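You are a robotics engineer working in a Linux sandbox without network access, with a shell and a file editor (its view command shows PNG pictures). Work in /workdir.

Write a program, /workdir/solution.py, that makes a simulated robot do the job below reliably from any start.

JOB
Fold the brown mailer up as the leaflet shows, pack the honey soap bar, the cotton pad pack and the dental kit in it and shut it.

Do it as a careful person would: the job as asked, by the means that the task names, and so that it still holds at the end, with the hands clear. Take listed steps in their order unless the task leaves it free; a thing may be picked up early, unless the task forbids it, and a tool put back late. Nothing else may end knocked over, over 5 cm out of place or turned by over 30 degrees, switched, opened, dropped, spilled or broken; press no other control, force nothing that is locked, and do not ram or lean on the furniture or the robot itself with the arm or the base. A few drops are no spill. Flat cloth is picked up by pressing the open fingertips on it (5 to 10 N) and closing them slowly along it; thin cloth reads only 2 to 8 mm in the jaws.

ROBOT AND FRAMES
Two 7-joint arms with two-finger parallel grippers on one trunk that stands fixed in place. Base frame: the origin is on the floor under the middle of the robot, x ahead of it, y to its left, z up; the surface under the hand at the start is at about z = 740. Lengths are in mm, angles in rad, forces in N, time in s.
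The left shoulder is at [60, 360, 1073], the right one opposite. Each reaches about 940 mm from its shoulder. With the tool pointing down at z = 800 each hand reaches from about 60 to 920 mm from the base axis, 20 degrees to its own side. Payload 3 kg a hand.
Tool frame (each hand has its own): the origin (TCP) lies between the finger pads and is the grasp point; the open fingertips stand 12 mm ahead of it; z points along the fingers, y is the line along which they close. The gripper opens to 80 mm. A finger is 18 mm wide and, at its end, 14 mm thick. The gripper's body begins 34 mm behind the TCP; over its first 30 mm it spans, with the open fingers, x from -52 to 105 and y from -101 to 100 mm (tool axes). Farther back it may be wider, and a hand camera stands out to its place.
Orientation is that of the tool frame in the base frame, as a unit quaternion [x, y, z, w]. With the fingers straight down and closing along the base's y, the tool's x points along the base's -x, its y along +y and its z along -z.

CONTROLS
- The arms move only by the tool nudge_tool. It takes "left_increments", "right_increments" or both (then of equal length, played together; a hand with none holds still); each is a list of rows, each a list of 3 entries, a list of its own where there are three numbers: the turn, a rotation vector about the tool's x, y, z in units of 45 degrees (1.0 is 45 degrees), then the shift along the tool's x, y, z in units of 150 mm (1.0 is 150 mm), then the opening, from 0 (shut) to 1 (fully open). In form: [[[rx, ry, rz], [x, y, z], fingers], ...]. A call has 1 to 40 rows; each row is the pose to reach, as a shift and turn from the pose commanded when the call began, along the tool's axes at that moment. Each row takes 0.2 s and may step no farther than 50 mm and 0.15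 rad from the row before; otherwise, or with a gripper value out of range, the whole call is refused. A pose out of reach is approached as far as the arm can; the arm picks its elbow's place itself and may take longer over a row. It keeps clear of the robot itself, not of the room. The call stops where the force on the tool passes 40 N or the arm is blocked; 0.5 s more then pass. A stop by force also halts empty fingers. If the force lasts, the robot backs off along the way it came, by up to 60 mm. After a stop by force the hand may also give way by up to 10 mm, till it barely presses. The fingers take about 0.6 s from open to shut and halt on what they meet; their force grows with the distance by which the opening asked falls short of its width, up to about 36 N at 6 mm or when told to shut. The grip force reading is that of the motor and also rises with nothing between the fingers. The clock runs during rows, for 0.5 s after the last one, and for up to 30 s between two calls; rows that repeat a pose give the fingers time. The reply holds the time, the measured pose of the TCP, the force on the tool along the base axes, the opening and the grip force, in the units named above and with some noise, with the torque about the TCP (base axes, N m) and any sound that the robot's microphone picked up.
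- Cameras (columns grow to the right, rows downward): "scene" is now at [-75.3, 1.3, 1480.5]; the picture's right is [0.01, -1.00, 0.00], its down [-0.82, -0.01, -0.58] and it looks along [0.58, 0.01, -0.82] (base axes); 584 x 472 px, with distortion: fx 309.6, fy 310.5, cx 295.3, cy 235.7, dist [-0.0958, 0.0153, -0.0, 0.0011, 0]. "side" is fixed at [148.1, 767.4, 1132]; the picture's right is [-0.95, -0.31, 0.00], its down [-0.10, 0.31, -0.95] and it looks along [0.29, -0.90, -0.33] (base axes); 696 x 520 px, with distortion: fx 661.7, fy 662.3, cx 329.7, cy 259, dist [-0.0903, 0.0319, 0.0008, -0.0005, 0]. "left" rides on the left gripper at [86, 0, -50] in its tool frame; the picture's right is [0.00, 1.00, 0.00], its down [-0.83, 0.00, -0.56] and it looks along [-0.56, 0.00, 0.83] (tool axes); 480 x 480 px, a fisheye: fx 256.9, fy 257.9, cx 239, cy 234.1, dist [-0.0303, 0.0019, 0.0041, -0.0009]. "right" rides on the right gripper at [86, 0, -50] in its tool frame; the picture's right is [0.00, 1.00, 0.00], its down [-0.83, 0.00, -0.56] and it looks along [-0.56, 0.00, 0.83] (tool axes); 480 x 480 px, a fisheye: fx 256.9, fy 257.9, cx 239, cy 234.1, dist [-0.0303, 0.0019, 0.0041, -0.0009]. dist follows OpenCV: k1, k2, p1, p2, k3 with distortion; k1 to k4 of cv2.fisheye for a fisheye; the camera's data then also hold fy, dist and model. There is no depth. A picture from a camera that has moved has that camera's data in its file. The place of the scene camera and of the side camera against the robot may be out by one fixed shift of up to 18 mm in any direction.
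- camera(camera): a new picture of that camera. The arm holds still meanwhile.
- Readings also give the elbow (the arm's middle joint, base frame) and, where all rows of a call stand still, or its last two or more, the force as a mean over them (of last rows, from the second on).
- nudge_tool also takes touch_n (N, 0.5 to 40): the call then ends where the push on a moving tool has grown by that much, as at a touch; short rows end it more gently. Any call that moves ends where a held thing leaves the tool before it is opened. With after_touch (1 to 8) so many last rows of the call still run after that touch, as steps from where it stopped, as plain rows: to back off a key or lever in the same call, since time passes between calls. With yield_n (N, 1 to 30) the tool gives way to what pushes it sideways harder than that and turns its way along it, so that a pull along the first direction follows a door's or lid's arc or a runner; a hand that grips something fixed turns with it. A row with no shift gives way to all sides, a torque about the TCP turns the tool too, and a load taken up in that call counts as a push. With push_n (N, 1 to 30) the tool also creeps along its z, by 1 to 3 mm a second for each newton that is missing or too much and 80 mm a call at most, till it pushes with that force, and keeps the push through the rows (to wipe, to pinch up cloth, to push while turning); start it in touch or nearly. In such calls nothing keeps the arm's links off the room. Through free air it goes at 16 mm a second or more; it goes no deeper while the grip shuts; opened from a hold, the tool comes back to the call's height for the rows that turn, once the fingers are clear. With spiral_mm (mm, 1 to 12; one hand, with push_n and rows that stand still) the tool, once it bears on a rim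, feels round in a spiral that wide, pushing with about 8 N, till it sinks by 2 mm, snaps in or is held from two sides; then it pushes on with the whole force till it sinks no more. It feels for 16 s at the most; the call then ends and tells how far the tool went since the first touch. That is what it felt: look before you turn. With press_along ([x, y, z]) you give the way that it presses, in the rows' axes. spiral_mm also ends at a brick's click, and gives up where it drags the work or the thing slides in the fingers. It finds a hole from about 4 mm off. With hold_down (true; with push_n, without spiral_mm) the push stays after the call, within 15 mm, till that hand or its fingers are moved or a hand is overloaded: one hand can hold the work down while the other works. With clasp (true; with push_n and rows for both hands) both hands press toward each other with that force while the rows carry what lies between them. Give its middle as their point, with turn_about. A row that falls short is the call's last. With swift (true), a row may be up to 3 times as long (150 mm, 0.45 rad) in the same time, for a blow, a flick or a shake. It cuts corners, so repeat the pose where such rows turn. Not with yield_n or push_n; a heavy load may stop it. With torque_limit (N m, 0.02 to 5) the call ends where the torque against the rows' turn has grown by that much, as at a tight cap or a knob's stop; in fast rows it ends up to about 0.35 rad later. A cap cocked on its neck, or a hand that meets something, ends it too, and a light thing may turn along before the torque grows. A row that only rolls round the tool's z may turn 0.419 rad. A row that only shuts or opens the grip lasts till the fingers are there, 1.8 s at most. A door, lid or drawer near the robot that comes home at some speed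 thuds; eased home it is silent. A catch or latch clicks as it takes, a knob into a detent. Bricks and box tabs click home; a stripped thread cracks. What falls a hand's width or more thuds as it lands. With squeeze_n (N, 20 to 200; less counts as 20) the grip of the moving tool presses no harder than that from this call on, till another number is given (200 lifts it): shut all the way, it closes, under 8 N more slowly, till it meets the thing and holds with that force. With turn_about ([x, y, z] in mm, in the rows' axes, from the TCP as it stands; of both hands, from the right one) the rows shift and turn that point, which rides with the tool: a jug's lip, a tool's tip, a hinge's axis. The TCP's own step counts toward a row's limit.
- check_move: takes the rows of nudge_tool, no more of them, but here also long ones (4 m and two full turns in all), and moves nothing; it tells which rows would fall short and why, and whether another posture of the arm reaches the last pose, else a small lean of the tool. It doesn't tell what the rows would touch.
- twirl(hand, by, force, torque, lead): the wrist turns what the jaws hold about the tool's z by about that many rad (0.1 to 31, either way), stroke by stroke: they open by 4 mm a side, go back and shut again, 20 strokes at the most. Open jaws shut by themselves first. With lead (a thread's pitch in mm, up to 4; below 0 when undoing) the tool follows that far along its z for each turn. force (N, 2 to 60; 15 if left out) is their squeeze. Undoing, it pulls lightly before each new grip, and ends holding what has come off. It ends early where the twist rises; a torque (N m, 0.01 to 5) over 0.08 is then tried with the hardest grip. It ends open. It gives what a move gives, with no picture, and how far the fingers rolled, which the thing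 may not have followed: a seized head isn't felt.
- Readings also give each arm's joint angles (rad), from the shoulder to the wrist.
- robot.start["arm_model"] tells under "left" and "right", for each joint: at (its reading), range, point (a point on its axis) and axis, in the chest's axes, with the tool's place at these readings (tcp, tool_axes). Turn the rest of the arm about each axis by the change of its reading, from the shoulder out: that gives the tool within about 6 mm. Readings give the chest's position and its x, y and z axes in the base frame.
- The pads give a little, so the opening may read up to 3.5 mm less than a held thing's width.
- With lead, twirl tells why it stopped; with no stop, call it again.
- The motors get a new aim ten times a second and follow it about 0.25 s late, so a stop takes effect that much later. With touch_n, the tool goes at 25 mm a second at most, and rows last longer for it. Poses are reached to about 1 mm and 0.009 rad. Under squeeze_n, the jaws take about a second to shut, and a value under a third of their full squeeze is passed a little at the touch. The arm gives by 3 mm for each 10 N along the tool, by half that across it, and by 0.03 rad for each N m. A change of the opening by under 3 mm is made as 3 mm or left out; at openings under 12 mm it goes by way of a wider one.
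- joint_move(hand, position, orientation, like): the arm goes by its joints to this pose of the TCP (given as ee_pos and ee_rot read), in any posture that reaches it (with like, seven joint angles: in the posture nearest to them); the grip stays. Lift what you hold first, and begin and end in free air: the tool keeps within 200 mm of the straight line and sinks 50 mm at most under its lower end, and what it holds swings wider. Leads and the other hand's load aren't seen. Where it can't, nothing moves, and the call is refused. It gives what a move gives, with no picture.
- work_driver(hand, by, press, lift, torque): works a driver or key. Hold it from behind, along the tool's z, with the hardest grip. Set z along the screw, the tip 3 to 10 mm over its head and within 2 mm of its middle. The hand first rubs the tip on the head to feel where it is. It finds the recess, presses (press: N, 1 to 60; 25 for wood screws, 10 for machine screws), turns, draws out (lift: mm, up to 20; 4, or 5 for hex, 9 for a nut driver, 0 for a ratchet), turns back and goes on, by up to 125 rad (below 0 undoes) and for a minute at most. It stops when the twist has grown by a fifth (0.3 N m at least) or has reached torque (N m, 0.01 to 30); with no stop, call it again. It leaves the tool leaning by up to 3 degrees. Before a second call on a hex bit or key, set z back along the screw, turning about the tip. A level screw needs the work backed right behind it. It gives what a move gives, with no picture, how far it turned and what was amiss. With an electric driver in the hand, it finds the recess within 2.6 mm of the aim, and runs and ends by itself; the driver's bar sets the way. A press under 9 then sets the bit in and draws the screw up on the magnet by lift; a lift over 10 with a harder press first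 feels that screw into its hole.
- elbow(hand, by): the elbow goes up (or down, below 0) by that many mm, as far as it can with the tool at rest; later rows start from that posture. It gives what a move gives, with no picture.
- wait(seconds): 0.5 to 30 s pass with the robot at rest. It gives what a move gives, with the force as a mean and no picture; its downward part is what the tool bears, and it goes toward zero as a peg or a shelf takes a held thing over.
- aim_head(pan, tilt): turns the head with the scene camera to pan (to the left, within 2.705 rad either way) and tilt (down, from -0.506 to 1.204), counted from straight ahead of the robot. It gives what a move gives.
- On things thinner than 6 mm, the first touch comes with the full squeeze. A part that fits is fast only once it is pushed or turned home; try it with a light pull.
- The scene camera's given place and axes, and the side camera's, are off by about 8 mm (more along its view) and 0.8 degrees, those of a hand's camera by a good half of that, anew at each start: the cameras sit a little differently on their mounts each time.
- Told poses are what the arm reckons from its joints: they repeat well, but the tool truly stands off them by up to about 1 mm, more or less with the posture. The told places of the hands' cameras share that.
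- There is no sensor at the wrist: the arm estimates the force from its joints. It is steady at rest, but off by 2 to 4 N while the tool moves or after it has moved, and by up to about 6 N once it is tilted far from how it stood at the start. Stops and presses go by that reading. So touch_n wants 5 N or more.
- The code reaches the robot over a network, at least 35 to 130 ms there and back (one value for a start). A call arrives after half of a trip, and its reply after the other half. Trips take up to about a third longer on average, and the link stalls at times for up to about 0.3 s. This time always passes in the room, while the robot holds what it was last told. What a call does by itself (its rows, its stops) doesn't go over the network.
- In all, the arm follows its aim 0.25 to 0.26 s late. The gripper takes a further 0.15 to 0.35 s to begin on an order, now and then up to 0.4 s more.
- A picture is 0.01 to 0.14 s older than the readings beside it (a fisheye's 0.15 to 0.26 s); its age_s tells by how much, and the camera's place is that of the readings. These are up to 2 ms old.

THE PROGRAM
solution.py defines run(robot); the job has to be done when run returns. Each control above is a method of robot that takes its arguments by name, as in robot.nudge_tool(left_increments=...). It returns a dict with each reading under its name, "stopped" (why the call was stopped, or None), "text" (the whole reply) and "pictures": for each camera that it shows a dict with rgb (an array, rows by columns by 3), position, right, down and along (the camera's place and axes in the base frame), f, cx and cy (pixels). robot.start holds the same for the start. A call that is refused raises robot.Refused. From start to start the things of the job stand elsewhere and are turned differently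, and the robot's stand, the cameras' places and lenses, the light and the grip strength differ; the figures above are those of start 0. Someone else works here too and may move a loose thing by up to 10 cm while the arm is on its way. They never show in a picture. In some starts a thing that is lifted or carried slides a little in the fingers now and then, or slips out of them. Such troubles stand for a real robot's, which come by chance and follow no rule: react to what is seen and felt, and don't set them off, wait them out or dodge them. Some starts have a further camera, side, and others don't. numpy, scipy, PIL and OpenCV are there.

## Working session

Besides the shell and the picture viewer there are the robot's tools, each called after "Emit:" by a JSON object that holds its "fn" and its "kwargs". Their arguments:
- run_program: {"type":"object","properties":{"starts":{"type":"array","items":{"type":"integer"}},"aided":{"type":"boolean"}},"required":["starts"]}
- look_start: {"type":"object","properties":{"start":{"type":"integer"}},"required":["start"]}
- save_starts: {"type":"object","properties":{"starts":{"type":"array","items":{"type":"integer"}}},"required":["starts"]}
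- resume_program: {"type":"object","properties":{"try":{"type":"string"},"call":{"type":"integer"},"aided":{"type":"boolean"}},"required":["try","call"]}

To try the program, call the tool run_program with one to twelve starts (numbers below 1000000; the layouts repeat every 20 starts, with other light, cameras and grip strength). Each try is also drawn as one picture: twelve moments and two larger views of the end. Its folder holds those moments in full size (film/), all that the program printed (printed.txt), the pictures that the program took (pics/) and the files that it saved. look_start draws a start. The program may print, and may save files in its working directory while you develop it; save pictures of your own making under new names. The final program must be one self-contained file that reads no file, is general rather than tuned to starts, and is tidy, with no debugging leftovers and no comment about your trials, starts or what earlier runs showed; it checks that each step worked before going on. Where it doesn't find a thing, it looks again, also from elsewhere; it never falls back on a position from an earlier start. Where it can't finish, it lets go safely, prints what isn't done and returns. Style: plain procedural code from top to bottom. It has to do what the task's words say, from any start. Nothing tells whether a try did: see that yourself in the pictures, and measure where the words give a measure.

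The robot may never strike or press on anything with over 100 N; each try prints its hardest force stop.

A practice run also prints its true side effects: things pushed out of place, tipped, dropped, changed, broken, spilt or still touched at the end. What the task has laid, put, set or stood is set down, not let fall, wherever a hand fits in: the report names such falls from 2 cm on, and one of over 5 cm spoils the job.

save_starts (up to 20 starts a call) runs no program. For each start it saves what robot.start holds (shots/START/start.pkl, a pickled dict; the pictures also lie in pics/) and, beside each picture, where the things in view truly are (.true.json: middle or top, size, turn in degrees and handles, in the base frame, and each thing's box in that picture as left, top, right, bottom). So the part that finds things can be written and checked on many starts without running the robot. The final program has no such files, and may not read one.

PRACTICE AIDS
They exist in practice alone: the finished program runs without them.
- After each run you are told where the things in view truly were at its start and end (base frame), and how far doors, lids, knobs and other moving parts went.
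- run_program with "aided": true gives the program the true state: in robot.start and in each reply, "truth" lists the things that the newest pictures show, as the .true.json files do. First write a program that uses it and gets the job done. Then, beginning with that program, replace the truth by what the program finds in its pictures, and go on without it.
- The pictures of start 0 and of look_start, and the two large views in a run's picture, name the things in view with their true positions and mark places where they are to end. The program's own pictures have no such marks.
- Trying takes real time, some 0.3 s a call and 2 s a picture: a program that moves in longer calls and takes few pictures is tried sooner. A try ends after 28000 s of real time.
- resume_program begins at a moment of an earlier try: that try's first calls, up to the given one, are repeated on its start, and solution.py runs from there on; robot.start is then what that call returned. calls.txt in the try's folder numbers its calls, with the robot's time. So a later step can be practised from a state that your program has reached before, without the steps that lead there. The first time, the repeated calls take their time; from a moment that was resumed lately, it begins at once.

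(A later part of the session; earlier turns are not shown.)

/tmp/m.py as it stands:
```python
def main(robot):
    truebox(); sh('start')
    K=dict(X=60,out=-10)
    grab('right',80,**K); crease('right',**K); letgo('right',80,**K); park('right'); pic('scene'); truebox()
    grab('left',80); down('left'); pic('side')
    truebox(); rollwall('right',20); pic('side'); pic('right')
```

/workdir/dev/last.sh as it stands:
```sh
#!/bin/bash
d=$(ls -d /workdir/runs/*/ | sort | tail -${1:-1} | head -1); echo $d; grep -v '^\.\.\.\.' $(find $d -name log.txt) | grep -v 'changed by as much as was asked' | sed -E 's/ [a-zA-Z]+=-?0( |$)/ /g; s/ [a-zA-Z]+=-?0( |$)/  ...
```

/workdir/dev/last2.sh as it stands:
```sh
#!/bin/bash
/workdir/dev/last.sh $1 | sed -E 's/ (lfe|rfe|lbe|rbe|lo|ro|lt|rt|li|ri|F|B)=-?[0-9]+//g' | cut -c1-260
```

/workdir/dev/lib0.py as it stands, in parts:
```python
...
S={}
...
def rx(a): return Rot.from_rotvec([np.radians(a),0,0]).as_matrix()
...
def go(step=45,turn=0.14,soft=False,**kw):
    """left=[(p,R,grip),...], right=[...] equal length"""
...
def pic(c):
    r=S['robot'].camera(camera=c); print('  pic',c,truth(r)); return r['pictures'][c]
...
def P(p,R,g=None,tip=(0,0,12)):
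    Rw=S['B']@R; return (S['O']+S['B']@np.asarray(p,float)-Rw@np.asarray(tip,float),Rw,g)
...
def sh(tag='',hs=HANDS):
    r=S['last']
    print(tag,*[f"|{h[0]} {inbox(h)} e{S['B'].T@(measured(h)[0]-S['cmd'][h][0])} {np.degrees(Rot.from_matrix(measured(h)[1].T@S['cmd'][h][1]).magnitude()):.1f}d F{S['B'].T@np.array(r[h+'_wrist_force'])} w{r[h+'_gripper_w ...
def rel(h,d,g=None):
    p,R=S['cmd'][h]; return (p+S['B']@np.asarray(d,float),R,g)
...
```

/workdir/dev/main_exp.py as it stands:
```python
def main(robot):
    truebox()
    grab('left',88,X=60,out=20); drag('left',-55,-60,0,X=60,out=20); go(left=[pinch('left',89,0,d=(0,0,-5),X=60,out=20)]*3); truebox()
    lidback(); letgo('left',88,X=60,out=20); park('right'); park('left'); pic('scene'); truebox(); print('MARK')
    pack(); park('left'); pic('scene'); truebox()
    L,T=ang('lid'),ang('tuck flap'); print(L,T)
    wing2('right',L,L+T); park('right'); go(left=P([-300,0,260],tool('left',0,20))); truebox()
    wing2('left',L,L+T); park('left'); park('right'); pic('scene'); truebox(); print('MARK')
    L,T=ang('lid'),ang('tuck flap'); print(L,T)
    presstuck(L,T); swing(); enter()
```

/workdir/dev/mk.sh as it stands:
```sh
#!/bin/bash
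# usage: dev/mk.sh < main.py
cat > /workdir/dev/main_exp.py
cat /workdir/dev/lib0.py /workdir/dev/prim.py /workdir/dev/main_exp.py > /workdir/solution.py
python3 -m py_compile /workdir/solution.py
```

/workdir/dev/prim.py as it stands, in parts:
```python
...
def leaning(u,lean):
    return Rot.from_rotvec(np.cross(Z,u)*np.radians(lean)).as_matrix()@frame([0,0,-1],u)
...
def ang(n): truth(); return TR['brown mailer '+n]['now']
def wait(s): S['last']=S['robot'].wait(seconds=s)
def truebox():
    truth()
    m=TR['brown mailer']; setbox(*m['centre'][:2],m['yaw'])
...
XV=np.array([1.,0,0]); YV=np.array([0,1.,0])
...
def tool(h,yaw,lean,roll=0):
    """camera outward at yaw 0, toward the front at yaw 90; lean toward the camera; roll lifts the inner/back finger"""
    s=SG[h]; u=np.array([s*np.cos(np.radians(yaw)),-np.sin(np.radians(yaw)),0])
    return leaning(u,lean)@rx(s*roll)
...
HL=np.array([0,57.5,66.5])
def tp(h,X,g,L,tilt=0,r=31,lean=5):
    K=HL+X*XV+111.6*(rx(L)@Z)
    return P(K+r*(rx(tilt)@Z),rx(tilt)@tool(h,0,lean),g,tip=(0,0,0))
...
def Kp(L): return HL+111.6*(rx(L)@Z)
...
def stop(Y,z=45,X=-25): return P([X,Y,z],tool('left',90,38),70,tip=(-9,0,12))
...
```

```bash
cd /workdir; cat dev/prim.py
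```

```text
SIDE=(-9,0,12)
def hingeframe(hp,u):
    return np.array([hp[0],hp[1],1.5]),np.array([u[0],u[1],0.])
Z=np.array([0,0,1.])
def leaning(u,lean):
    return Rot.from_rotvec(np.cross(Z,u)*np.radians(lean)).as_matrix()@frame([0,0,-1],u)
def press(h,n=24):
    return go(**{h:[rel(h,[0,0,0])]*8},push_n=n,hold_down=True,press_along=list(S['cmd'][h][1].T@[0,0,-1.]))
def pry(h,hp,u,r0,top,pre,nst=1,R=None,tip=SIDE,g=0,zt=0.7,k=0):
    H,u=hingeframe(hp,u); R=leaning(u,0) if R is None else R
    def at(a,rr,dz=0):
        c,s=np.cos(np.radians(a)),np.sin(np.radians(a))
        return P(H+(rr-k*a)*(u*c+Z*s)+(zt-1.5+dz)*(Z*c-u*s),R,g,tip=tip)
    go(**{h:at(0,r0+7,5)},step=20); go(**{h:at(0,r0+3)},step=3)
    go(**{h:[at(0,r0-pre)]*3},step=1.2); sh('pre',[h])
    a1=np.degrees(14/r0)
    go(**{h:[at(a,r0-pre) for a in np.linspace(0,a1,4)[1:]]},step=2); sh('lift',[h])
    for i in range(nst):
        go(**{h:[at(a,r0-pre) for a in np.linspace(a1+(top-a1)*i/nst,a1+(top-a1)*(i+1)/nst,max(2,int(top/nst/3)+1))[1:]]},step=5)
        sh(f'pry',[h])
def face(hp,u,r,a,off=0,h=10,lean=25):
    H,u=hingeframe(hp,u); c,s=np.cos(np.radians(a)),np.sin(np.radians(a)); R=leaning(u,lean)
    e=u*c+Z*s; n=u*s-Z*c; K=H+r*e+1.5*n
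    return P(K+h*(R[:,2] if a<90-lean else -e)+off*u,R,tip=SIDE)
def ang(n): truth(); return TR['brown mailer '+n]['now']
def wait(s): S['last']=S['robot'].wait(seconds=s)
def truebox():
    truth()
    m=TR['brown mailer']; setbox(*m['centre'][:2],m['yaw'])
def force(h): return S['B'].T@np.array(S['last'][h+'_wrist_force'])
def hold(h,n=26,lat=(0,0),reach=14):
    go(**{h:rel(h,[0,0,-reach])},touch_n=5,step=0.7)
    go(**{h:[rel(h,[0,0,-n/3.2])]*3},step=3)
    e=np.array([lat[0],lat[1],n])-force(h)
    go(**{h:[rel(h,-e/np.array([4,4,2.6]))]*3},step=3); sh('hold2',[h])
def defl(h): return S['B'].T@(measured(h)[0]-S['cmd'][h][0])
def pry2(h,hp,u,r0,top,want,R,tip,g,zt,k=0,lift=12):
    H,u=hingeframe(hp,u)
    def at(a,rr,dz=0):
        c,s=np.cos(np.radians(a)),np.sin(np.radians(a))
        return P(H+rr*(u*c+Z*s)+(zt-1.5+dz)*(Z*c-u*s),R,g,tip=tip)
    go(**{h:at(0,r0+7,5)},step=20); go(**{h:at(0,r0+4)},step=3); r=r0+2; d=0
    for i in range(8):
        r-=np.clip((want-d)*1.2,0.5,2.5); go(**{h:at(0,r)},step=1.3); d=defl(h)@u
        if d>want-0.4: break
    a=0; da=np.degrees(lift/r0)
    while True:
        c,s=np.cos(np.radians(a)),np.sin(np.radians(a)); e=u*c+Z*s
        d=defl(h)@e; f=force(h)@e
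        print(f'a {a:.0f} r {r:.1f} d {d:.1f} f {f:.1f}',truth())
        if a>=top: break
        r+=np.clip(d-want,-2,1.5)
        go(**{h:[at(a+da*i/3,r-k*a*da*i/3) for i in (1,2,3)]},step=2.5 if a==0 else 5); r-=k*a*da; a+=da
XV=np.array([1.,0,0]); YV=np.array([0,1.,0])
SG={'left':-1,'right':1}
def pinch_local(h,phi,X=70,out=20,r=46):
    """TCP and axes in the base panel's frame for a pinch on the front wall at fold angle phi"""
    s=SG[h]; e=np.array([0,-np.cos(np.radians(phi)),np.sin(np.radians(phi))]); o=np.radians(out)
    return np.array([s*X,-57.5,1.5])+r*e, frame(-(e*np.cos(o)+s*XV*np.sin(o)),s*XV)
def pinch(h,phi,g,piv=(0,0,0),Q=np.eye(3),d=(0,0,0),**k):
    p,R=pinch_local(h,phi,**k); piv=np.asarray(piv,float)
    return P(piv+Q@(p-piv)+d,Q@R,g,tip=(0,0,0))
def tool(h,yaw,lean,roll=0):
    """camera outward at yaw 0, toward the front at yaw 90; lean toward the camera; roll lifts the inner/back finger"""
    s=SG[h]; u=np.array([s*np.cos(np.radians(yaw)),-np.sin(np.radians(yaw)),0])
    return leaning(u,lean)@rx(s*roll)
OTHER={'left':'right','right':'left'}
def inner(h,X,Y,z,lean=0,g=80,roll=0,off=7):
    """tip of the inner finger at X on the hand's own side; fingers close along X"""
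    s=SG[h]; return P([s*X,Y,z],tool(h,90,lean,roll),g,tip=(0,s*(g/2+off),12))
def rear(h,X,Y,z,psi=0,lean=35,g=80):
    s=SG[h]; return P([s*X,Y,z],tool(h,psi,lean),g,tip=(0,-s*g/2,12))
def ears(h,B=85):
    H=[h]; dy=38*(1/np.tan(np.radians(B))-0.25)
    go(**{h:[inner(h,150,-90,130),inner(h,134,-85,32)]})
    go(**{h:[inner(h,*k,32) for k in ((134,-45),(125,-30),(105,-28),(75,-30),(64,-32))]},step=10); sh('fe',H)
    wait(5)
    go(**{h:[inner(h,90,-28,32),inner(h,135,-28,32),inner(h,170,0,110)]},step=20)
    go(**{h:[rear(h,185,84+dy,110),rear(h,180,84+dy,38),rear(h,139,84+dy,38)]}); sh('behind',H)
    go(**{h:[rear(h,X,Y+dy,z) for X,Y,z in ((139,60,38),(135,45,38),(127,33,40))]},step=8); sh('be1',H)
    wait(5)
    go(**{h:[rear(h,139,55+dy,38),rear(h,150,65+dy,38),rear(h,185,65+dy,45),rear(h,200,60,90)]},step=20)
    go(**{h:[inner(h,175,48+dy,80,20),inner(h,165,48+dy,36,20)]}); sh('rest',H)
    go(**{h:[inner(h,X,Y+dy,36,20) for X,Y in ((145,47),(135,44),(120,38),(100,34),(75,36),(62,40))]},step=10); sh('be2',H)
    wait(10)
    go(**{h:[inner(h,90,32+dy,36,20),inner(h,135,32+dy,36,20),inner(h,170,10,110,10)]},step=20); sh('rest',H)
def frontwall():
    F=-YV
    go(right=[P([0,27,150],leaning(-F,30),70),P([0,27,14],leaning(-F,30),70)],left=[P([-150,-145,200],leaning(F,0),0),P([-60,-145,60],leaning(F,0),0)])
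    go(left=P([2,-140,15],leaning(F,0),0))
    hold('right',18,(0,3))
    pry('left',(2,-57.5),F,65,56,4.5)
    f=lambda *a,**k: face((0,-57.5),F,65,*a,**k)
    go(left=[rel('left',[0,-30,0]),f(22,10)])
    go(left=[f(a) for a in range(22,123,5)]); sh('over',['left']); wait(12)
    go(left=[f(a) for a in range(120,55,-10)]+[f(55,15),P([-150,-130,170],leaning(F,10))]); sh('rest',['left'])
    go(right=[P([0,40,100],leaning(YV,28)),P([80,110,80],leaning(YV,28),0)])
def drag(h,dx,dy,dyaw=0,**k):
    O,B=S['O'].copy(),S['B'].copy(); w=[]
    for f in np.linspace(0,1,9)[1:]:
        S['O']=O+f*B@np.array([dx,dy,0]); S['B']=rz(f*dyaw)@B; w.append(pinch(h,90,0,**k))
    go(**{h:w},step=15); sh('drag',[h])
def backwall(top=141,back=50):
    L=['left']; RH=ry(14)@leaning(YV,26)
    drag('left',0,-back)
    go(right=[P([65,108,40],RH,0),P([65,108,16],RH,0)])
    hold('right',20)
    def flip(t,c=0):
        p,R,g=pinch('left',max(90,t-38)-t,0,piv=(0,57.5,1.5),Q=rx(-t))
        return p-c*S['B']@rx(-t)@-YV,R,g
    go(left=[flip(a,np.clip((a-60)/15,0,2)) for a in range(3,109,3)]); sh('108',L)
    go(right=[rel('right',[0,5,12]),rel('right',[20,25,30]),P([290,150,80],leaning(YV,20))])
    go(left=[flip(a,2) for a in np.linspace(108,130,8)[1:]]); sh('130',L)
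    go(left=[flip(a,2) for a in np.linspace(130,top,8)[1:]]); sh('top',L)
    wait(15)
    go(left=[flip(a,-2 if 70<a<110 else 0) for a in np.linspace(top,0,31)[1:]]); sh('back',L)
    go(left=[pinch('left',a,0) for a in np.linspace(90,118,9)[1:]]); sh('F118',L)
    wait(12)
    go(left=[pinch('left',a,0) for a in np.linspace(118,90,6)[1:]]); sh('F90',L)
    drag('left',0,back)
def down(h): go(**{h:[pinch(h,90,0,d=(0,0,-6))]*3})
def park(h): go(**{h:P([SG[h]*330,-40,220],tool(h,60,0),50)})
def grab(h,phi=72,**k):
    go(**{h:[pinch(h,phi,56,r=115,**k),pinch(h,phi,56,**k)]}); sh('at',[h])
    go(**{h:[pinch(h,phi,0,**k)]*4})
    go(**{h:[pinch(h,a,0,**k) for a in np.linspace(phi,90,4)[1:]]}); sh('grab',[h])
def letgo(h,phi=72,**k):
    go(**{h:[pinch(h,a,0,**k) for a in (90,82,phi)]})
    go(**{h:[pinch(h,phi,g,**k) for g in (20,40,56,56,56)]})
    go(**{h:pinch(h,phi,56,r=125,**k)}); sh('letgo',[h])
def crease(h,top=60,**k):
    s=SG[h]
    def at(a): return pinch(h,90,0,piv=(s*98.3,0,1.5),Q=ry(s*a),d=(0,0,-2*np.clip((a-30)/20,0,1)),**k)
    go(**{h:[at(a) for a in np.linspace(0,top,21)[1:]]}); sh('roll',[h])
    wait(5)
    go(**{h:[at(a) for a in np.linspace(top,0,13)[1:]]}); sh('down',[h])
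def rollwall(h,a0=30,Y=0):
    H=[h]; g=44
    def back(X,z): return inner(h,X,Y,z,g=g,off=13)
    def arc(a,dx=0): return back(98.3+134*np.cos(np.radians(a))+4+dx,1.5+134*np.sin(np.radians(a))-20)
    go(**{h:[back(270,150),arc(a0,25),arc(a0,3)]})
    for a in (30,50,70,88):
        go(**{h:[arc(b) for b in np.linspace(max(a0,a-20),a,4)[1:]]},step=10); sh(f'up{a}',H)
    for X,z in ((82,108),(66,98),(54,84),(50,70),(50,55),(50,40),(50,26)):
        go(**{h:back(X,z)},step=6); sh(f'{X},{z}',H)
        if z in (84,26): pic('side')
    s=SG[h]
    go(**{h:[P([s*x,Y,26],tool(h,90,0),g) for x,g in ((88,36),(90,28),(92,22),(94,16),(95,12),(95,12))]}); sh('close',H)
    go(**{h:[P([s*95,Y,26],tool(h,90,0),0)]*4}); sh('shut',H); print(S['last']['text'][-300:])
    go(**{h:[P([s*95,Y,26],tool(h,90,0),40)]*4}); sh('open',H)
    go(**{h:[P([s*95,Y,100],tool(h,90,0),40),P([s*250,Y,150],tool(h,90,0),40)]}); sh('out',H)
def vhold(h,B0=72,X=98):
    s=SG[h]
    def at(b,dz=0,g=40):
        c,n=np.cos(np.radians(b)),np.sin(np.radians(b))
        return P([s*X,57.5+54.2*c-40.5*n-17,1.5+54.2*n+40.5*c+dz],tool(h,90,0),g,tip=(0,0,-34))
    b0=B0-4
    go(**{h:[P([s*200,0,130],tool(h,90,0),40),P([s*X,15,85],tool(h,90,0),40),at(b0,6)]}); sh('above',[h])
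    go(**{h:[at(b0,-3.5)]*2},step=2); sh('on',[h])
    for b0,b1 in ((b0,80),(80,86),(86,91)):
        go(**{h:[at(b,-3.5) for b in np.linspace(b0,b1,4)]},step=3); sh(f'v{b1}',[h])
    go(**{h:[at(90,-5,0)]*5}); sh('pinched',[h])
def rollwall2(h,a0=30,Y=-8):
    H=[h]; s=SG[h]
    def back(X,z,g=80,roll=-15): return inner(h,X,Y,z,g=g,off=13,roll=roll)
    def arc(a,dx=0,low=20): return back(98.3+134*np.cos(np.radians(a))+dx,1.5+134*np.sin(np.radians(a))-low)
    go(**{h:[back(270,150),arc(a0,25,12),arc(a0,3,12)]})
    for a in (50,70,88):
        go(**{h:[arc(b,0,12+(b-a0)*0.25) for b in np.linspace(max(a0,a-20),a,4)[1:]]},step=10); sh(f'up{a}',H)
    for X,z in ((80,102),(66,95),(56,84),(56,70),(56,55),(56,40),(56,30)):
        go(**{h:back(X,z)},step=6); sh(f'{X},{z}',H)
        if z in (84,30): pic('side')
def lock(h,Y=-8,release=None,roll=-15):
    H=[h]; s=SG[h]
    def back(X,z,g=80): return inner(h,X,Y,z,g=g,off=13,roll=roll)
    go(**{h:[back(62,28,60),back(68,27,40),back(70,27,28),back(70,27,28)]},step=4); sh('round',H)
    if release: release(); sh('released',H)
    go(**{h:[P([s*93,Y,25],tool(h,90,0),24)]*2},step=4); sh('upright',H)
    click(h,Y)
def click(h,Y=-8):
    H=[h]; s=SG[h]
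    def at(z,g): return P([s*95,Y,z],tool(h,90,0),g)
    go(**{h:[at(25,14)]*3+[at(25,0)]*5}); sh('shut',H)
    if S['last'][h+'_gripper_width']>12: raise Stop('wall not closed')
    go(**{h:[at(25,20)]*4}); sh('open',H)
    go(**{h:[at(17,20)]*8},step=2); sh('press',H)
    go(**{h:[at(26,20),at(26,44),at(26,44),at(26,44)]},step=5); sh('up',H)
    go(**{h:at(100,44)}); sh('out',H)
def tuckpinch(h,X,g,L=-1,T=0,r=31,lean=5):
    u=rx(L)@Z; K=np.array([X,57.5,66.5])+111.6*u
    return P(K+r*(rx(L+T)@Z),rx(L+T)@tool(h,0,lean),g,tip=(0,0,0))
WING=((127,58,0),(122,40,0),(108,23,0),(89,12,3),(67,9,8),(53,22,14),(48,36,16),(48,44,16))
def wing(h,z=140,lean=78,dwell=12):
    H=[h]; o=OTHER[h]; s=SG[h]
    def at(X,Y,psi,z=z): return rear(h,X,Y+1.5,z,psi,lean)
    go(**{o:[tuckpinch(o,s*20,70,r=110),tuckpinch(o,s*62,70,r=90),tuckpinch(o,s*62,70)],h:[at(260,90,0,200),at(180,85,0),at(127,80,0)]}); sh('at')
    go(**{o:[tuckpinch(o,s*62,0)]*5}); sh('held',[o])
    for k in WING:
        go(**{h:at(*k)},step=6); sh(str(k),H)
    wait(dwell); sh('dwell'); pic('side')
    go(**{h:[at(*k) for k in WING[-2:2:-1]]+[at(130,5,0),at(230,5,0)]},step=15); sh('rest',H)
    go(**{o:[tuckpinch(o,s*62,g) for g in (30,70,70,70)]}); go(**{o:[tuckpinch(o,s*62,70,r=90),tuckpinch(o,-s*60,70,r=120)]}); sh('free',[o])
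HL=np.array([0,57.5,66.5])
def tp(h,X,g,L,tilt=0,r=31,lean=5):
    K=HL+X*XV+111.6*(rx(L)@Z)
    return P(K+r*(rx(tilt)@Z),rx(tilt)@tool(h,0,lean),g,tip=(0,0,0))
def lidback(top=-66,rest=-38,X=45,tilt=16):
    h='right'; H=[h]; k=dict(lean=0)
    go(right=[tp(h,X+60,70,0,r=110),tp(h,X,70,0,r=90),tp(h,X,70,0,**k)]); go(right=[tp(h,X,0,0,**k)]*5)
    go(right=[tp(h,X,0,L,tilt*L/top,**k) for L in np.linspace(0,top,19)[1:]]); sh('top')
    wait(12)
    go(right=[tp(h,X,0,L,t,**k) for L,t in zip(np.linspace(top,rest,7),np.linspace(tilt,8,7))]); sh('rest',H)
    go(right=[tp(h,X,g,rest,8,**k) for g in (30,70,70,70)]); sh('open',H); go(right=tp(h,X,70,rest,8,r=100))
def pick(name,grip_along_long,off=0,lean=0,near=180):
    h='left'; t=TR[name]; c=np.array(t['centre'],float)
    az=t['yaw']+(90 if grip_along_long else 0); az=(az-near+90)%180+near-90
    u=rz(az)@XV; R=leaning(u,lean); p=c+off*u-12*R[:,2]
    go(left=[(p+200*Z,R,80),(p+30*Z,R,80),(p,R,80)])
    go(left=[(p,R,0)]*6,squeeze_n=20)
    go(left=[(p+20*Z,R,0),(p+220*Z,R,0)])
    return S['last']['left_gripper_width']
def place(p,R,w,name):
    h='left'; p=np.array(p,float); up=-R[:,2]
    go(left=[P(p+[0,-50,210],R,0),P(p+100*up+[0,-10,0],R,0),P(p+40*up,R,0)]); go(left=[P(p,R,0)]*2,step=6); sh('down',[h]); print(TR[name]['centre'])
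    go(left=[P(p,R,w+7)]*4); sh('open',[h])
    go(left=[P(p+40*up,R,w+7),P(p+100*up+[0,-10,0],R,w+7),P(p+[0,-50,210],R,w+7)]); truebox()
    t=TR[name]; print(S['B'].T@(np.array(t['centre'])-S['O']),t['yaw'],t['tilt'],truth())
def pack():
    w=pick('honey soap bar',True,12,3); place((-33,17,25),tool('left',90,3,7),w,'honey soap bar')
    w=pick('cotton pad pack',True,12,3); place((35,17,25),tool('left',90,3,-7),w,'cotton pad pack')
    w=pick('dental kit',False,38,17,near=90); place((-38,-11,43),rx(11)@tool('left',0,0),w,'dental kit')
WING=((127,58,0),(122,40,0),(108,23,0),(89,12,3),(67,9,8),(53,22,14),(49,31,16))
def wing2(h,L,tilt,lean=78,dwell=12):
    H=[h]; o=OTHER[h]; s=SG[h]
    def at(X,Y,psi,z=140,g=80): return P(HL+rx(L)@(np.array([s*X,Y,z])-HL),rx(L)@tool(h,psi,lean),g,tip=(0,-s*g/2,12))
    def t(X,g,r=31): return tp(o,s*X,g,L,tilt,r=r)
    go(**{o:[t(20,70,110),t(62,70,90),t(62,70)],h:[at(260,60,0,240),at(200,85,0),at(127,80,0)]}); sh('at')
    go(**{o:[t(62,0)]*5},squeeze_n=200); sh('held',[o])
    go(**{h:[at(*k) for k in WING[:3]]},step=6); sh('3',H)
    go(**{h:[at(*k) for k in WING[3:]]},step=6)
    wait(dwell); sh('dwell')
    go(**{h:[at(*k) for k in WING[-2:2:-1]]+[at(130,5,0),at(230,5,0)]},step=15); sh('rest',H)
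    go(**{o:[t(62,g) for g in (30,70,70,70)]}); go(**{o:[t(62,70,90),t(-60,70,120)]}); sh('free',[o])
def Kp(L): return HL+111.6*(rx(L)@Z)
def palm(p,ahead,tilt=0,X=15,g=80):
    return P(p+X*XV,rx(tilt)@tool('right',0,0),g,tip=(0,ahead-g/2,-34))
def stop(Y,z=45,X=-25): return P([X,Y,z],tool('left',90,38),70,tip=(-9,0,12))
def presstuck(L0,T0,L1=-30):
    R=['right']; t0=Kp(L0)+58.5*(rx(L0+T0)@Z); t1=Kp(L1)+58.5*(rx(86)@Z)
    go(right=[palm(t0+70*Z,60,-15),palm(t0+10*Z,60,-15)],left=[stop(-150,150),stop(-100,50),stop(-62)]); sh('above')
    for f in (0.2,0.5,0.8,1):
        go(right=palm(t0+(t1-t0)*f+1.5*Z,60,-15+11*f),step=4); sh(f'press{f}',R)
    wait(12); sh('dwell')
def swing():
    R=['right']
    def at(L,dz=-0.5): return palm(Kp(L)+(1.5+dz)*Z,1.5+46*np.tan(np.radians(max(L,0))),min(0,(L+10)/5))
    for a,b in ((-30,-15),(-15,0),(0,15),(15,25)):
        go(right=[at(L) for L in np.linspace(a,b,6)[1:]]); sh(f'L{b}')
    go(left=[stop(-100,50),stop(-170,120),P([-330,-40,220],tool('left',60,0),50)]); sh('alone',R)
def fingers(L,r,g,X=15):
    return P(HL+X*XV+rx(L)@[0,1.5,r],tool('right',0,0),g,tip=(0,-g/2,12))
def enter():
    R=['right']
    for k in ((30,75,80),(38,88,80),(46,90,80),(46,90,56),(49,72,60),(52,54,68),(55,40,75),(58,29,80),(63,27,80),(68,28,80),(74,28,80)):
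        go(right=[fingers(*k)]*2,step=4); sh(str(k),R)
    pic('side')
```

```bash
cd /workdir; cat dev/model.py; cat dev/hd.py; cat dev/kin.py
```

```text
import numpy as np, cv2
from scipy.spatial.transform import Rotation as Rot
def rot(a,d): return Rot.from_rotvec(np.asarray(a,float)*np.radians(d)).as_matrix()
def rect(x0,x1,y0,y1): return [(x0,y0),(x1,y0),(x1,y1),(x0,y1)]
PAN={'M':(None,None,None,rect(-98,98,-57.5,57.5)),
 'F':('M',(0,-57.5),(0,-1),rect(-95,95,-122.5,-57.5)),'B':('M',(0,57.5),(0,1),rect(-95,95,57.5,122.4)),
 'L':('B',(0,122.4),(0,1),rect(-87,87,122.4,234)),'T':('L',(0,234),(0,1),[(-81,234),(81,234),(81,275),(75,287),(63,292.5),(-63,292.5),(-75,287),(-81,275)])}
for s,n in ((-1,'l'),(1,'r')):
    m=lambda P,t=1:[(s*x,t*y) for x,y in P]
    ear=[(95,60),(148,60),(148,103),(123,120),(95,121)]
    PAN[n+'fe']=('F',(s*95,0),(s,0),m(ear,-1)); PAN[n+'be']=('B',(s*95,0),(s,0),m(ear))
    PAN[n+'o']=('M',(s*98.3,0),(s,0),m(rect(98.3,163.3,-58,58))); PAN[n+'t']=(n+'o',(s*163.3,0),(s,0),m(rect(163.3,170.1,-56,56)))
    PAN[n+'i']=(n+'t',(s*170.1,0),(s,0),m([(170.1,-54),(232,-51),(232,51),(170.1,54)]))
    PAN[n+'w']=('L',(s*87,0),(s,0),m([(87,125),(106,131),(123,141),(135,156),(141,173),(141,207),(87,227)]))
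def frames(A):
    T={'M':(np.eye(3),np.zeros(3))}
    for k,(par,hp,u,_) in PAN.items():
        if par is None: continue
        Q=rot(np.cross([u[0],u[1],0],[0,0,1]),A.get(k,0)); h=np.array([hp[0],hp[1],1.5]); R,t=T[par]
        T[k]=(R@Q,R@(h-Q@h)+t)
    return T
def fill(P,d=3):
    P=np.array(P,np.float32); o=[]
    for a,b in zip(P,np.roll(P,-1,0)):
        n=int(np.linalg.norm(b-a)/1.5)+1; o+=[a+(b-a)*i/n for i in range(n)]
    for x in np.arange(P[:,0].min(),P[:,0].max(),d):
        for y in np.arange(P[:,1].min(),P[:,1].max(),d):
            if cv2.pointPolygonTest(P,(float(x),float(y)),False)>0: o.append((x,y))
    o=np.array(o); return np.c_[o,np.full(len(o),1.5)]
PTS={k:fill(v[3]) for k,v in PAN.items()}
def points(A):
    return {k:PTS[k]@R.T+t for k,(R,t) in frames(A).items()}
def sbox(p,lo,hi):
    d=np.maximum(lo-p,p-hi); return np.linalg.norm(np.maximum(d,0),axis=1)+np.minimum(d.max(1),0)
def handsdf(p,g):
    o={}; z=p[:,2]; n=len(p); c=lambda *a:np.column_stack([np.broadcast_to(v,n) for v in a])
    t=np.interp(z,[-34,-5,12],[27,15,13]); w=np.interp(z,[-34,12],[10.5,9])
    o['f+']=sbox(p,c(-w,g/2,-34),c(w,g/2+t,12)); o['f-']=sbox(p,c(-w,-g/2-t,-34),c(w,-g/2,12))
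    b=np.interp(z,[-80,-34],[32,20]); o['body']=sbox(p,c(-b,-101,-100),c(b,101,-34))
    o['bbox']=sbox(p,c(-52,-16,-88),c(-20,16,-50)); o['cam']=np.minimum(sbox(p,c(75,-12,-88),c(105,12,-50)),sbox(p,c(0,-12,-100),c(90,12,-80)))
    o['wrist']=np.maximum(np.hypot(p[:,0],p[:,1])-48,np.maximum(z+100,-300-z))
    return o
TABLE=np.array([(x,y,0.) for x in range(-450,451,6) for y in range(-350,400,6)])
def clear(A,p,R,g,lim=8):
    """p,R: TCP in the box frame"""
    out=[]; Q=points(A); Q['table']=TABLE
    for k,q in Q.items():
        for part,d in handsdf((q-p)@R,g).items():
            m=d.min()-(0 if k=='table' else 1.5)
            if m<lim: out.append(f'{part}/{k} {m:.0f}')
    return ', '.join(out)
def touch(A,key,p,R,g,lo=0,hi=180):
    """least angle of one panel at which it is clear of the hand, searched down from hi"""
    for a in np.arange(hi,lo-1,-2):
        Rr,t=frames({**A,key:a})[key]
        if min(d.min() for d in handsdf((PTS[key]@Rr.T+t-p)@R,g).values())<1.5: return a+2
    return None
import sys; sys.path.insert(0,'/workdir/dev')
exec(open('/workdir/dev/lib0.py').read()); exec(open('/workdir/dev/prim.py').read())
import model as M
setbox(0,0,0); S['O']=np.zeros(3)
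import numpy as np, pickle
from scipy.spatial.transform import Rotation as Rot
M=pickle.load(open('/workdir/shots/0/start.pkl','rb'))['arm_model']
def rot(a,t):
    K=np.array([[0,-a[2],a[1]],[a[2],0,-a[0]],[-a[1],a[0],0]]); return np.eye(3)+np.sin(t)*K+(1-np.cos(t))*K@K
class Arm:
    def __init__(s,h):
        m=M[h]; s.h=h; s.at=np.array(m['at']); s.lo,s.hi=np.array(m['range']).T
        s.pt=np.array(m['point'])+[0,0,1073]; s.ax=np.array(m['axis']); s.ax/=np.linalg.norm(s.ax,axis=1)[:,None]
        s.tcp=np.array(m['tcp'])+[0,0,1073]; s.R=np.array(m['tool_axes']).T
    def fk(s,q):
        R=np.eye(3); t=np.zeros(3); P=[];A=[];T=[]
        for i in range(7):
            p=R@s.pt[i]+t; a=R@s.ax[i]; P.append(p);A.append(a)
            Q=rot(a,q[i]-s.at[i]); R=Q@R; t=Q@(t-p)+p; T.append((R,t))
        return R@s.tcp+t,R@s.R,np.array(P),np.array(A)
    def ik(s,p,R,q,it=40,pull=0.15):
        q=q.copy(); mid=(s.lo+s.hi)/2; half=(s.hi-s.lo)/2
        for k in range(it):
            x,Rx,P,A=s.fk(q); e=np.r_[(p-x)/300,Rot.from_matrix(R@Rx.T).as_rotvec()]
            J=np.vstack([np.cross(A,x-P).T/300,A.T]); Ji=J.T@np.linalg.inv(J@J.T+1e-4*np.eye(6))
            u=(q-mid)/half; g=-u**7*3-np.array([0,0,.3*q[2],0,0,0,0])
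            dq=Ji@e+(np.eye(7)-Ji@J)@g*pull*(k<it-4)
            q=np.clip(q+dq*min(1,0.3/(abs(dq).max()+1e-9)),s.lo,s.hi)
        x,Rx,_,_=s.fk(q)
        return q,np.linalg.norm(p-x)+300*Rot.from_matrix(R@Rx.T).magnitude()
    def margin(s,q): return np.minimum(q-s.lo,s.hi-q)
    def solve(s,p,R):
        best=None
        for q7 in (-2.8,-0.8,1.2):
            q=s.at.copy(); q[6]=q7
            q,e=s.ik(p,R,q)
            sc=s.margin(q).min()-e
            if best is None or sc>best[0]: best=(sc,q,e)
        return best[1:]
ARM={h:Arm(h) for h in ('left','right')}
```

```bash
cd /workdir
cat >> dev/prim.py <<'E'
def vt(L,T,lean,g,s=38,X=0,off=0):
    C=Kp(L)+X*XV+rx(L+T)@[0,1.5+off,s]
    return P(C,rx(lean)@tool('right',0,0),g,tip=(0,g/2,12))
def vl(L,lean,g,r=73.6,X=0,off=0):
    return P(HL+X*XV+rx(L)@[0,1.5+off,r],rx(lean)@tool('right',0,0),g,tip=(0,-g/2,12))
def lerp(keys,n=4):
    keys=np.array(keys,float); return [a+(b-a)*f for a,b in zip(keys,keys[1:]) for f in np.linspace(0,1,n+1)[1:]]
E
dev/mk.sh <<'E'
def main(robot):
    robot.camera(camera='scene'); wait(0.5); truebox(); R=['right']; h='right'
    L0,T0=ang('lid'),ang('tuck flap'); sh('start')
    t=lambda g,L,tilt,r=31,dz=0: (lambda w:(w[0]-dz*Z,w[1],w[2]))(tp(h,10,g,L,tilt,r=r,lean=0))
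    go(right=[t(70,L0,L0+T0,110),t(70,L0,L0+T0)]); go(right=[t(0,L0,L0+T0)]*5,squeeze_n=200); sh('pinched',R)
    for a,b in (((L0,L0+T0,0),(-15,28,2.5)),((-15,28,2.5),(0,35,3.5)),((0,35,3.5),(20,36,3.5))):
        go(right=[t(0,L,ti,dz=dz) for L,ti,dz in lerp([a,b],5)]); sh('fwd',R)
    wait(8)
    go(right=[t(0,L,ti,dz=dz) for L,ti,dz in lerp([(20,36,3.5),(-4,36,0)],6)]); sh('back',R)
    go(right=[t(g,-4,36) for g in (30,70,70,70)]); go(right=t(70,-4,36,100)); sh('free',R)
    wait(2); truebox(); L0,T0=ang('lid'),ang('tuck flap'); a0=L0+T0-90-12
    go(right=[vt(L0,T0,-10,80,off=90),vt(L0,T0,a0,80,off=50),vt(L0,T0,a0,80,off=6)]); sh('at',R); pic('side')
    keys=[(L0,T0,a0,80),(10,70,-45,80),(20,90,-28,80),(26,112,-8,70),(28,112,-6,45)]
    for a,b in zip(keys,keys[1:]):
        go(right=[vt(*k) for k in lerp([a,b],6)],step=6); sh(str(b),R)
    pic('side')
    for a,b in ((28,45),(45,58),(58,66)):
        go(right=[vt(L,112,L-34,45) for L in np.linspace(a,b,7)[1:]],step=6); sh(f'L{b}',R)
    pic('side')
    go(right=[vl(66,32,g) for g in (50,58,66,74,80,80)]); sh('opened',R)
    for a,b in (((66,32),(80,15)),((80,15),(90,8))):
        go(right=[vl(L,le,80) for L,le in lerp([a,b],6)],step=4); sh(f'L{b}',R)
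    go(right=[vl(90,8,80,off=-3)]*4,step=1); sh('press',R); pic('side')
    go(right=[vl(90,8,80,off=10),vl(90,8,80,off=80)],step=8); sh('off',R); wait(3); sh('end',R); pic('side')
E
grep -n "" runs/056_start18/calls.txt | sed -n 236,246p | cut -c1-150
```

```text
236:236 648.1 s nudge_tool
237:237 651.6 s nudge_tool
238:238 651.7 s camera
239:239 656.4 s nudge_tool
240:240 658.2 s nudge_tool
241:241 660.0 s nudge_tool
242:242 661.5 s nudge_tool
243:243 662.9 s nudge_tool
244:244 675.5 s wait
245:245 677.0 s nudge_tool
246:246 678.6 s nudge_tool
```

Emit:
{"fn": "resume_program", "kwargs": {"try": "056_start18", "call": 238, "aided": true}}

```text
start 18: the program ran to its end; ended at 653 s after 2 calls; force stops 0; side effects: none; picture: runs/057_start18/film.png
truly, at the start (base frame, mm): brown mailer middle [505.0, -161.0, 741.0], turned -86.0 degrees; honey soap bar middle [500.0, 195.0, 753.0], turned -99.0 degrees; brown mailer inside top [509.0, -160.0, 743.0], turned -86.0 degrees; cotton pad pack middle [578.0, 167.0, 752.0], turned -106.0 degrees; dental kit middle [648.0, 143.0, 752.0], turned -112.0 degrees; brown mailer right back ear middle [603.0, -274.0, 741.0], turned to 0.0 degrees (shut 90.0, open 0.0); brown mailer right outer wall middle [515.0, -291.0, 741.0], turned to -0.0 degrees (shut 90.0, open 0.0); brown mailer right wall top middle [518.0, -327.0, 741.0], turned to 0.0 degrees (shut 90.0, open 0.0); brown mailer back wall middle [595.0, -154.0, 741.0], turned to -0.0 degrees (shut 90.0, open 0.0); brown mailer right inner wall middle [520.0, -362.0, 741.0], turned to 0.0 degrees (shut 90.0, open 0.0); brown mailer right lid wing middle [692.0, -258.0, 741.0], turned to 0.0 degrees (shut 90.0, open 0.0); brown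 mailer right front ear middle [426.0, -288.0, 741.0], turned to -0.0 degrees (shut 90.0, open 0.0); welcome goods tray middle [571.0, 170.0, 744.0], turned -109.0 degrees; brown mailer lid middle [683.0, -147.0, 741.0], turned to -0.0 degrees (shut 90.0, open 0.0); brown mailer front wall middle [415.0, -168.0, 741.0], turned to 0.0 degrees (shut 90.0, open 0.0); brown mailer left back ear middle [584.0, -34.0, 741.0], turned to 0.0 degrees (shut 90.0, open 0.0)
truly, at the end (base frame, mm): brown mailer middle [445.0, -112.0, 741.0], turned -86.0 degrees; honey soap bar middle [469.0, -77.0, 752.0], turned -86.0 degrees; brown mailer inside top [449.0, -112.0, 743.0], turned -86.0 degrees; cotton pad pack middle [476.0, -150.0, 751.0], turned -86.0 degrees; dental kit middle [435.0, -112.0, 759.0], turned -86.0 degrees; brown mailer right lid wing middle [521.0, -194.0, 866.0], turned to 89.8 degrees (shut 90.0, open 0.0); brown mailer left lid wing middle [509.0, -22.0, 866.0], turned to 93.2 degrees (shut 90.0, open 0.0); brown mailer right wall top middle [452.0, -207.0, 807.0], turned to 81.8 degrees (shut 90.0, open 0.0); brown mailer left wall top middle [439.0, -17.0, 807.0], turned to 84.0 degrees (shut 90.0, open 0.0); welcome goods tray middle [571.0, 170.0, 744.0], turned -110.0 degrees; brown mailer left outer wall middle [438.0, -14.0, 774.0], turned to 89.6 degrees (shut 90.0, open 0.0); brown mailer right outer wall middle [452.0, -210.0, 774.0], turned to 89.6 degrees (shut 90.0, open 0.0); brown mailer right inner wall middle [451.0, -203.0, 775.0], turned to 97.5 degrees (shut 90.0, open 0.0); brown mailer left inner wall middle [439.0, -21.0, 775.0], turned to 95.3 degrees (shut 90.0, open 0.0); brown mailer left back ear middle [470.0, -15.0,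 773.0], turned to 89.5 degrees (shut 90.0, open 0.0); brown mailer tuck flap middle [561.0, -104.0, 927.0], turned to 44.5 degrees (shut 90.0, open 0.0)
truly, parts that move: brown mailer right back ear turns from 90 (shut) to 0 (open) degrees: 0 at the start, 0 to 0 on the way, 0 at the end; brown mailer right outer wall turns from 90 (shut) to 0 (open) degrees: -0 at the start, -0 to 89.6 on the way, 89.6 at the end; brown mailer right wall top turns from 90 (shut) to 0 (open) degrees: 0 at the start, 0 to 81.8 on the way, 81.8 at the end; brown mailer back wall turns from 90 (shut) to 0 (open) degrees: -0 at the start, -0 to 89.8 on the way, 89.8 at the end; brown mailer right inner wall turns from 90 (shut) to 0 (open) degrees: 0 at the start, 0 to 97.5 on the way, 97.5 at the end; brown mailer right lid wing turns from 90 (shut) to 0 (open) degrees: 0 at the start, 0 to 150.4 on the way, 89.8 at the end; brown mailer right front ear turns from 90 (shut) to 0 (open) degrees: -0 at the start, -0 to -0 on the way, -0 at the end; brown mailer lid turns from 90 (shut) to 0 (open) degrees: -0 at the start, -62.3 to -0 on the way, -34.3 at the end
```

```bash
cd /workdir; dev/last2.sh
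```

```text
/workdir/runs/057_start18/
Traceback (most recent call last):
 File "solution.py", line 95, in run
 try: main(robot)
 ~~~~^^^^^^^
 File "solution.py", line 373, in main
 L0,T0=ang('lid'),ang('tuck flap'); sh('start')
 ~~~^^^^^^^
 File "solution.py", line 122, in ang
 def ang(n): truth(); return TR['brown mailer '+n]['now']
 ~~^^^^^^^^^^^^^^^^^^^
KeyError: 'brown mailer lid'

end |l [-330.5 -40.6 220.2] e[0. 0. 0.] 0.0d F[1.2 0.9 -1.1] w49 q[0.9 0.6 0.9 -0.5] |r [330.1 -40.6 220.4] e[0. 0. -0.1] 0.0d F[-0.7 -0.5 0.4] w49 q[-2. 0.8 1.1 -1.4] T=44 lw=93 rw=90 M[445, -112, 741] y-86 t0
```

```bash
cd /workdir; cat >> dev/prim.py <<'E'
def LT():
    T={t['name']:t for t in S['last'].get('truth',[])}
    t=T.get('brown mailer tuck flap'); l=T.get('brown mailer lid')
    if l and t: return l['now'],t['now']
    if not t: return (l['now'] if l else None),None
    c=S['B'].T@(np.array(t['centre'])-S['O'])
    Ls=np.arange(-90,95,.5); return float(Ls[np.argmin([np.linalg.norm((Kp(L)+29*rx(L+t['now'])@Z-c)[1:]) for L in Ls])]),t['now']
E
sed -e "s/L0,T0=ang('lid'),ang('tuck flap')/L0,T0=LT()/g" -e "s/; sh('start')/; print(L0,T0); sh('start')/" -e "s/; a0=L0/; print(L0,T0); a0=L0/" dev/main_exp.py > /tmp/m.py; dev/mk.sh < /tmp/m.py
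```

```text
(no output)
```

Emit:
{"fn": "resume_program", "kwargs": {"try": "056_start18", "call": 238, "aided": true}}

```text
start 18: the program ran to its end; ended at 685 s after 13 calls; force stops 0; side effects: none; picture: runs/058_start18/film.png
truly, at the start (base frame, mm): brown mailer middle [505.0, -161.0, 741.0], turned -86.0 degrees; honey soap bar middle [500.0, 195.0, 753.0], turned -99.0 degrees; brown mailer inside top [509.0, -160.0, 743.0], turned -86.0 degrees; cotton pad pack middle [578.0, 167.0, 752.0], turned -106.0 degrees; dental kit middle [648.0, 143.0, 752.0], turned -112.0 degrees; brown mailer right back ear middle [603.0, -274.0, 741.0], turned to 0.0 degrees (shut 90.0, open 0.0); brown mailer right outer wall middle [515.0, -291.0, 741.0], turned to -0.0 degrees (shut 90.0, open 0.0); brown mailer right wall top middle [518.0, -327.0, 741.0], turned to 0.0 degrees (shut 90.0, open 0.0); brown mailer back wall middle [595.0, -154.0, 741.0], turned to -0.0 degrees (shut 90.0, open 0.0); brown mailer right inner wall middle [520.0, -362.0, 741.0], turned to 0.0 degrees (shut 90.0, open 0.0); brown mailer right lid wing middle [692.0, -258.0, 741.0], turned to 0.0 degrees (shut 90.0, open 0.0); brown mailer right front ear middle [426.0, -288.0, 741.0], turned to -0.0 degrees (shut 90.0, open 0.0); welcome goods tray middle [571.0, 170.0, 744.0], turned -109.0 degrees; brown mailer lid middle [683.0, -147.0, 741.0], turned to -0.0 degrees (shut 90.0, open 0.0); brown mailer front wall middle [415.0, -168.0, 741.0], turned to 0.0 degrees (shut 90.0, open 0.0); brown mailer left back ear middle [584.0, -34.0, 741.0], turned to 0.0 degrees (shut 90.0, open 0.0)
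truly, at the end (base frame, mm): brown mailer middle [426.0, -114.0, 741.0], turned -86.0 degrees; honey soap bar middle [449.0, -78.0, 752.0], turned -86.0 degrees; brown mailer inside top [430.0, -113.0, 743.0], turned -86.0 degrees; cotton pad pack middle [456.0, -151.0, 751.0], turned -86.0 degrees; dental kit middle [415.0, -113.0, 759.0], turned -86.0 degrees; brown mailer tuck flap middle [504.0, -108.0, 938.0], turned to 46.3 degrees (shut 90.0, open 0.0); brown mailer lid middle [500.0, -108.0, 860.0], turned to -19.5 degrees (shut 90.0, open 0.0); brown mailer right lid wing middle [483.0, -197.0, 867.0], turned to 89.7 degrees (shut 90.0, open 0.0); brown mailer left lid wing middle [471.0, -25.0, 867.0], turned to 93.2 degrees (shut 90.0, open 0.0); brown mailer back wall middle [483.0, -110.0, 774.0], turned to 91.1 degrees (shut 90.0, open 0.0); brown mailer right wall top middle [432.0, -209.0, 807.0], turned to 81.8 degrees (shut 90.0, open 0.0); brown mailer left wall top middle [419.0, -19.0, 807.0], turned to 84.0 degrees (shut 90.0, open 0.0); brown mailer right inner wall middle [432.0, -205.0, 775.0], turned to 97.5 degrees (shut 90.0, open 0.0); brown mailer left inner wall middle [419.0, -22.0, 775.0], turned to 95.3 degrees (shut 90.0, open 0.0); brown mailer right outer wall middle [433.0, -212.0, 774.0], turned to 89.6 degrees (shut 90.0, open 0.0); brown mailer left outer wall middle [419.0, -15.0, 774.0], turned to 89.6 degrees (shut 90.0, open 0.0)
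truly, parts that move: brown mailer right back ear turns from 90 (shut) to 0 (open) degrees: 0 at the start, 0 to 0 on the way, 0 at the end; brown mailer right outer wall turns from 90 (shut) to 0 (open) degrees: -0 at the start, -0 to 89.6 on the way, 89.6 at the end; brown mailer right wall top turns from 90 (shut) to 0 (open) degrees: 0 at the start, 0 to 81.8 on the way, 81.8 at the end; brown mailer back wall turns from 90 (shut) to 0 (open) degrees: -0 at the start, -0 to 91.2 on the way, 91.1 at the end; brown mailer right inner wall turns from 90 (shut) to 0 (open) degrees: 0 at the start, 0 to 97.5 on the way, 97.5 at the end; brown mailer right lid wing turns from 90 (shut) to 0 (open) degrees: 0 at the start, 0 to 89.8 on the way, 89.7 at the end; brown mailer right front ear turns from 90 (shut) to 0 (open) degrees: -0 at the start, -0 to -0 on the way, -0 at the end; brown mailer lid turns from 90 (shut) to 0 (open) degrees: -0 at the start, -34.3 to -0 on the way, -19.5 at the end
```

```bash
cd /workdir; dev/last2.sh
```

```text
/workdir/runs/058_start18/
-34.3 44.5
start |l [-330.5 -40.6 220.2] e[0. 0. 0.] 0.0d F[1.2 0.9 -1.1] w49 q[0.9 0.6 0.9 -0.5] |r [330.1 -40.6 220.4] e[0. 0. -0.1] 0.0d F[-0.7 -0.5 0.4] w49 q[-2. 0.8 1.1 -1.4] L=-34 T=44 lw=93 rw=90 M[445, -112, 741] y-86 t0
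pinched |r [9.5 116.2 176.4] e[-0.5 -0.9 -1. ] 0.4d F[0.6 -1.4 2.5] w3 q[-1.4 1. 0.8 -1.8] L=-34 T=44 lw=93 rw=90 M[445, -112, 741] y-86 t0
fwd |r [9.5 76.6 187.5] e[-0.5 -0.8 -1.1] 0.3d F[1.1 0.8 -0.5] w3 q[-1.4 1.2 0.4 -1.9] L=-20 T=47 lw=93 rw=90 M[435, -113, 742] y-86 t0
fwd |r [9.9 46. 188.8] e[-0.1 -0.6 -1.4] 0.1d F[1.2 0.5 1. ] w3 q[-1.4 1.4 0.1 -2.1] L=-17 T=51 lw=93 rw=90 M[414, -114, 742] y-86 t0
fwd |r [9.9 7.5 189.5] e[-0.2 -0.9 6.2] 1.2d F[-1.1 2.9 22.4] w4 q[-1.4 1.5 0. -2.1] L=-8 T=49 lw=93 rw=90 M[395, -116, 741] y-86 t0
back |r [9.6 53.2 191.8] e[-0.5 -0.9 -1.4] 0.1d F[-1. -1.8 0.5] w3 q[-1.4 1.4 0.1 -2.1] L=-17 T=50 lw=93 rw=90 M[426, -113, 743] y-86 t1
free |r [9.4 12.1 247.4] e[-0.6 -1.4 -1.6] 0.1d F[0.3 -0.6 -0.4] w70 q[-1.7 1.2 0.3 -1.8] L=-20 T=46 lw=93 rw=90 M[426, -114, 741] y-86 t0
-19.5 46.3
SHORT right [43.8 2.6 25.1] 0.12428679045974884 [0.463, 1.347, -0.567, 0.421, 0.862, 2.597, -1.237]
NOTE right hand out of reach, approached as far as the arm can: row 15 (row 15: the arm is stretched; short by 9.0 mm and 0.122 rad)
Traceback (most recent call last):
 File "solution.py", line 95, in run
 try: main(robot)
 ~~~~^^^^^^^
 File "solution.py", line 389, in main
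 go(right=[vt(L0,T0,-10,80,off=90),vt(L0,T0,a0,80,off=50),vt(L0,T0,a0,80,off=6)]); sh('at',R); pic('side')
 ~~^^^^^^^^^^^^^^^^^^^^^^^^^^^^^^^^^^^^^^^^^^^^^^^^^^^^^^^^^^^^^^^^^^^^^^^^^^^^^^
 File "solution.py", line 67, in go
 if short and not soft and 'push_n' not in kw: raise Stop('short')
 ^^^^^^^^^^^^^^^^^^^
<run_path>.Stop: short

end |l [-331. -21.4 220.2] e[0.2 0.1 0. ] 0.0d F[0.6 3. -1.6] w49 q[0.9 0.6 0.9 -0.5] |r [0.4 138.9 194. ] e[0. 0. 0.] 0.0d F[0.1 2.1 -2.5] w78 q[-0.6 0.9 2.6 -1.2] L=-20 T=46 lw=93 rw=90 M[426, -114, 741] y-86 t0
```

```bash
cd /workdir; cat >> dev/prim.py <<'E'
def raise_lid(L0,top=40,g=60):
    R=['right']
    def at(L,off=0):
        lean=np.interp(L,[-40,20],[18,5]); Rb=leaning(YV,lean)
        if L<-lean: return P(Kp(L)+(1.5+off)*YV,Rb,g,tip=(-9,0,1))
        return P(HL+rx(L)@[0,1.5+off,100.6],Rb,g,tip=(-9,0,12))
    p,Rb,_=at(L0,14)
    go(right=[(p+110*Z+S['B']@(20*YV),Rb,g),at(L0,14)],left=[stop(-150,150,0),stop(-100,50,0),stop(-61,45,0)]); sh('behind')
    for a,b in ((L0,-10),(-10,15),(15,top)):
        go(right=[at(L) for L in np.linspace(a,b,9)],step=8); sh(f'L{b}')
    wait(10)
    p,Rb,_=at(top-36,6)
    go(right=[at(L) for L in np.linspace(top,top-36,7)]+[(p+100*Z,Rb,g)],left=[stop(-61,45,0)]*7+[stop(-110,50,0)]); sh('rest')
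    go(left=[stop(-170,120),P([-330,-40,220],tool('left',60,0),50)])
def vclose(L0,T0):
    R=['right']; a0=min(L0+T0-90-14,-25)
    go(right=[vt(L0,T0,-10,80,off=80),vt(L0,T0,a0,80,off=40),vt(L0,T0,a0,80,off=6)]); sh('at',R)
    keys=[(L0,T0,a0,80),(20,90,-22,80),(26,112,-8,70),(28,112,-6,45)]
    for a,b in zip(keys,keys[1:]):
        go(right=[vt(*k) for k in lerp([a,b],6)],step=6); sh(str(b),R)
    pic('side')
    for a,b in ((28,45),(45,58),(58,66)):
        go(right=[vt(L,112,L-34,45) for L in np.linspace(a,b,7)[1:]],step=6); sh(f'L{b}',R)
    pic('side')
    go(right=[vl(66,32,g) for g in (50,58,66,74,80,80)]); sh('opened',R)
    for a,b in (((66,32),(80,15)),((80,15),(90,8))):
        go(right=[vl(L,le,80) for L,le in lerp([a,b],6)],step=4); sh(f'L{b}',R)
    go(right=[vl(90,8,80,off=-3)]*4,step=1); sh('press',R); pic('side')
    go(right=[vl(90,8,80,off=10),vl(90,8,80,off=80)],step=8); sh('off',R); wait(3); sh('end',R); pic('side')
E
dev/mk.sh <<'E'
def main(robot):
    wait(0.5); truebox(); R=['right']; h='right'
    go(right=[rel(h,[0,0,30]),rel(h,[0,10,70]),rel(h,[0,20,130])],left=stop(-100,50)); wait(2); truebox(); sh('lifted')
    L0,T0=LT(); raise_lid(L0)
    wait(2); truebox(); L0,T0=LT(); print(L0,T0); vclose(L0,T0)
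E
```

```text
(no output)
```

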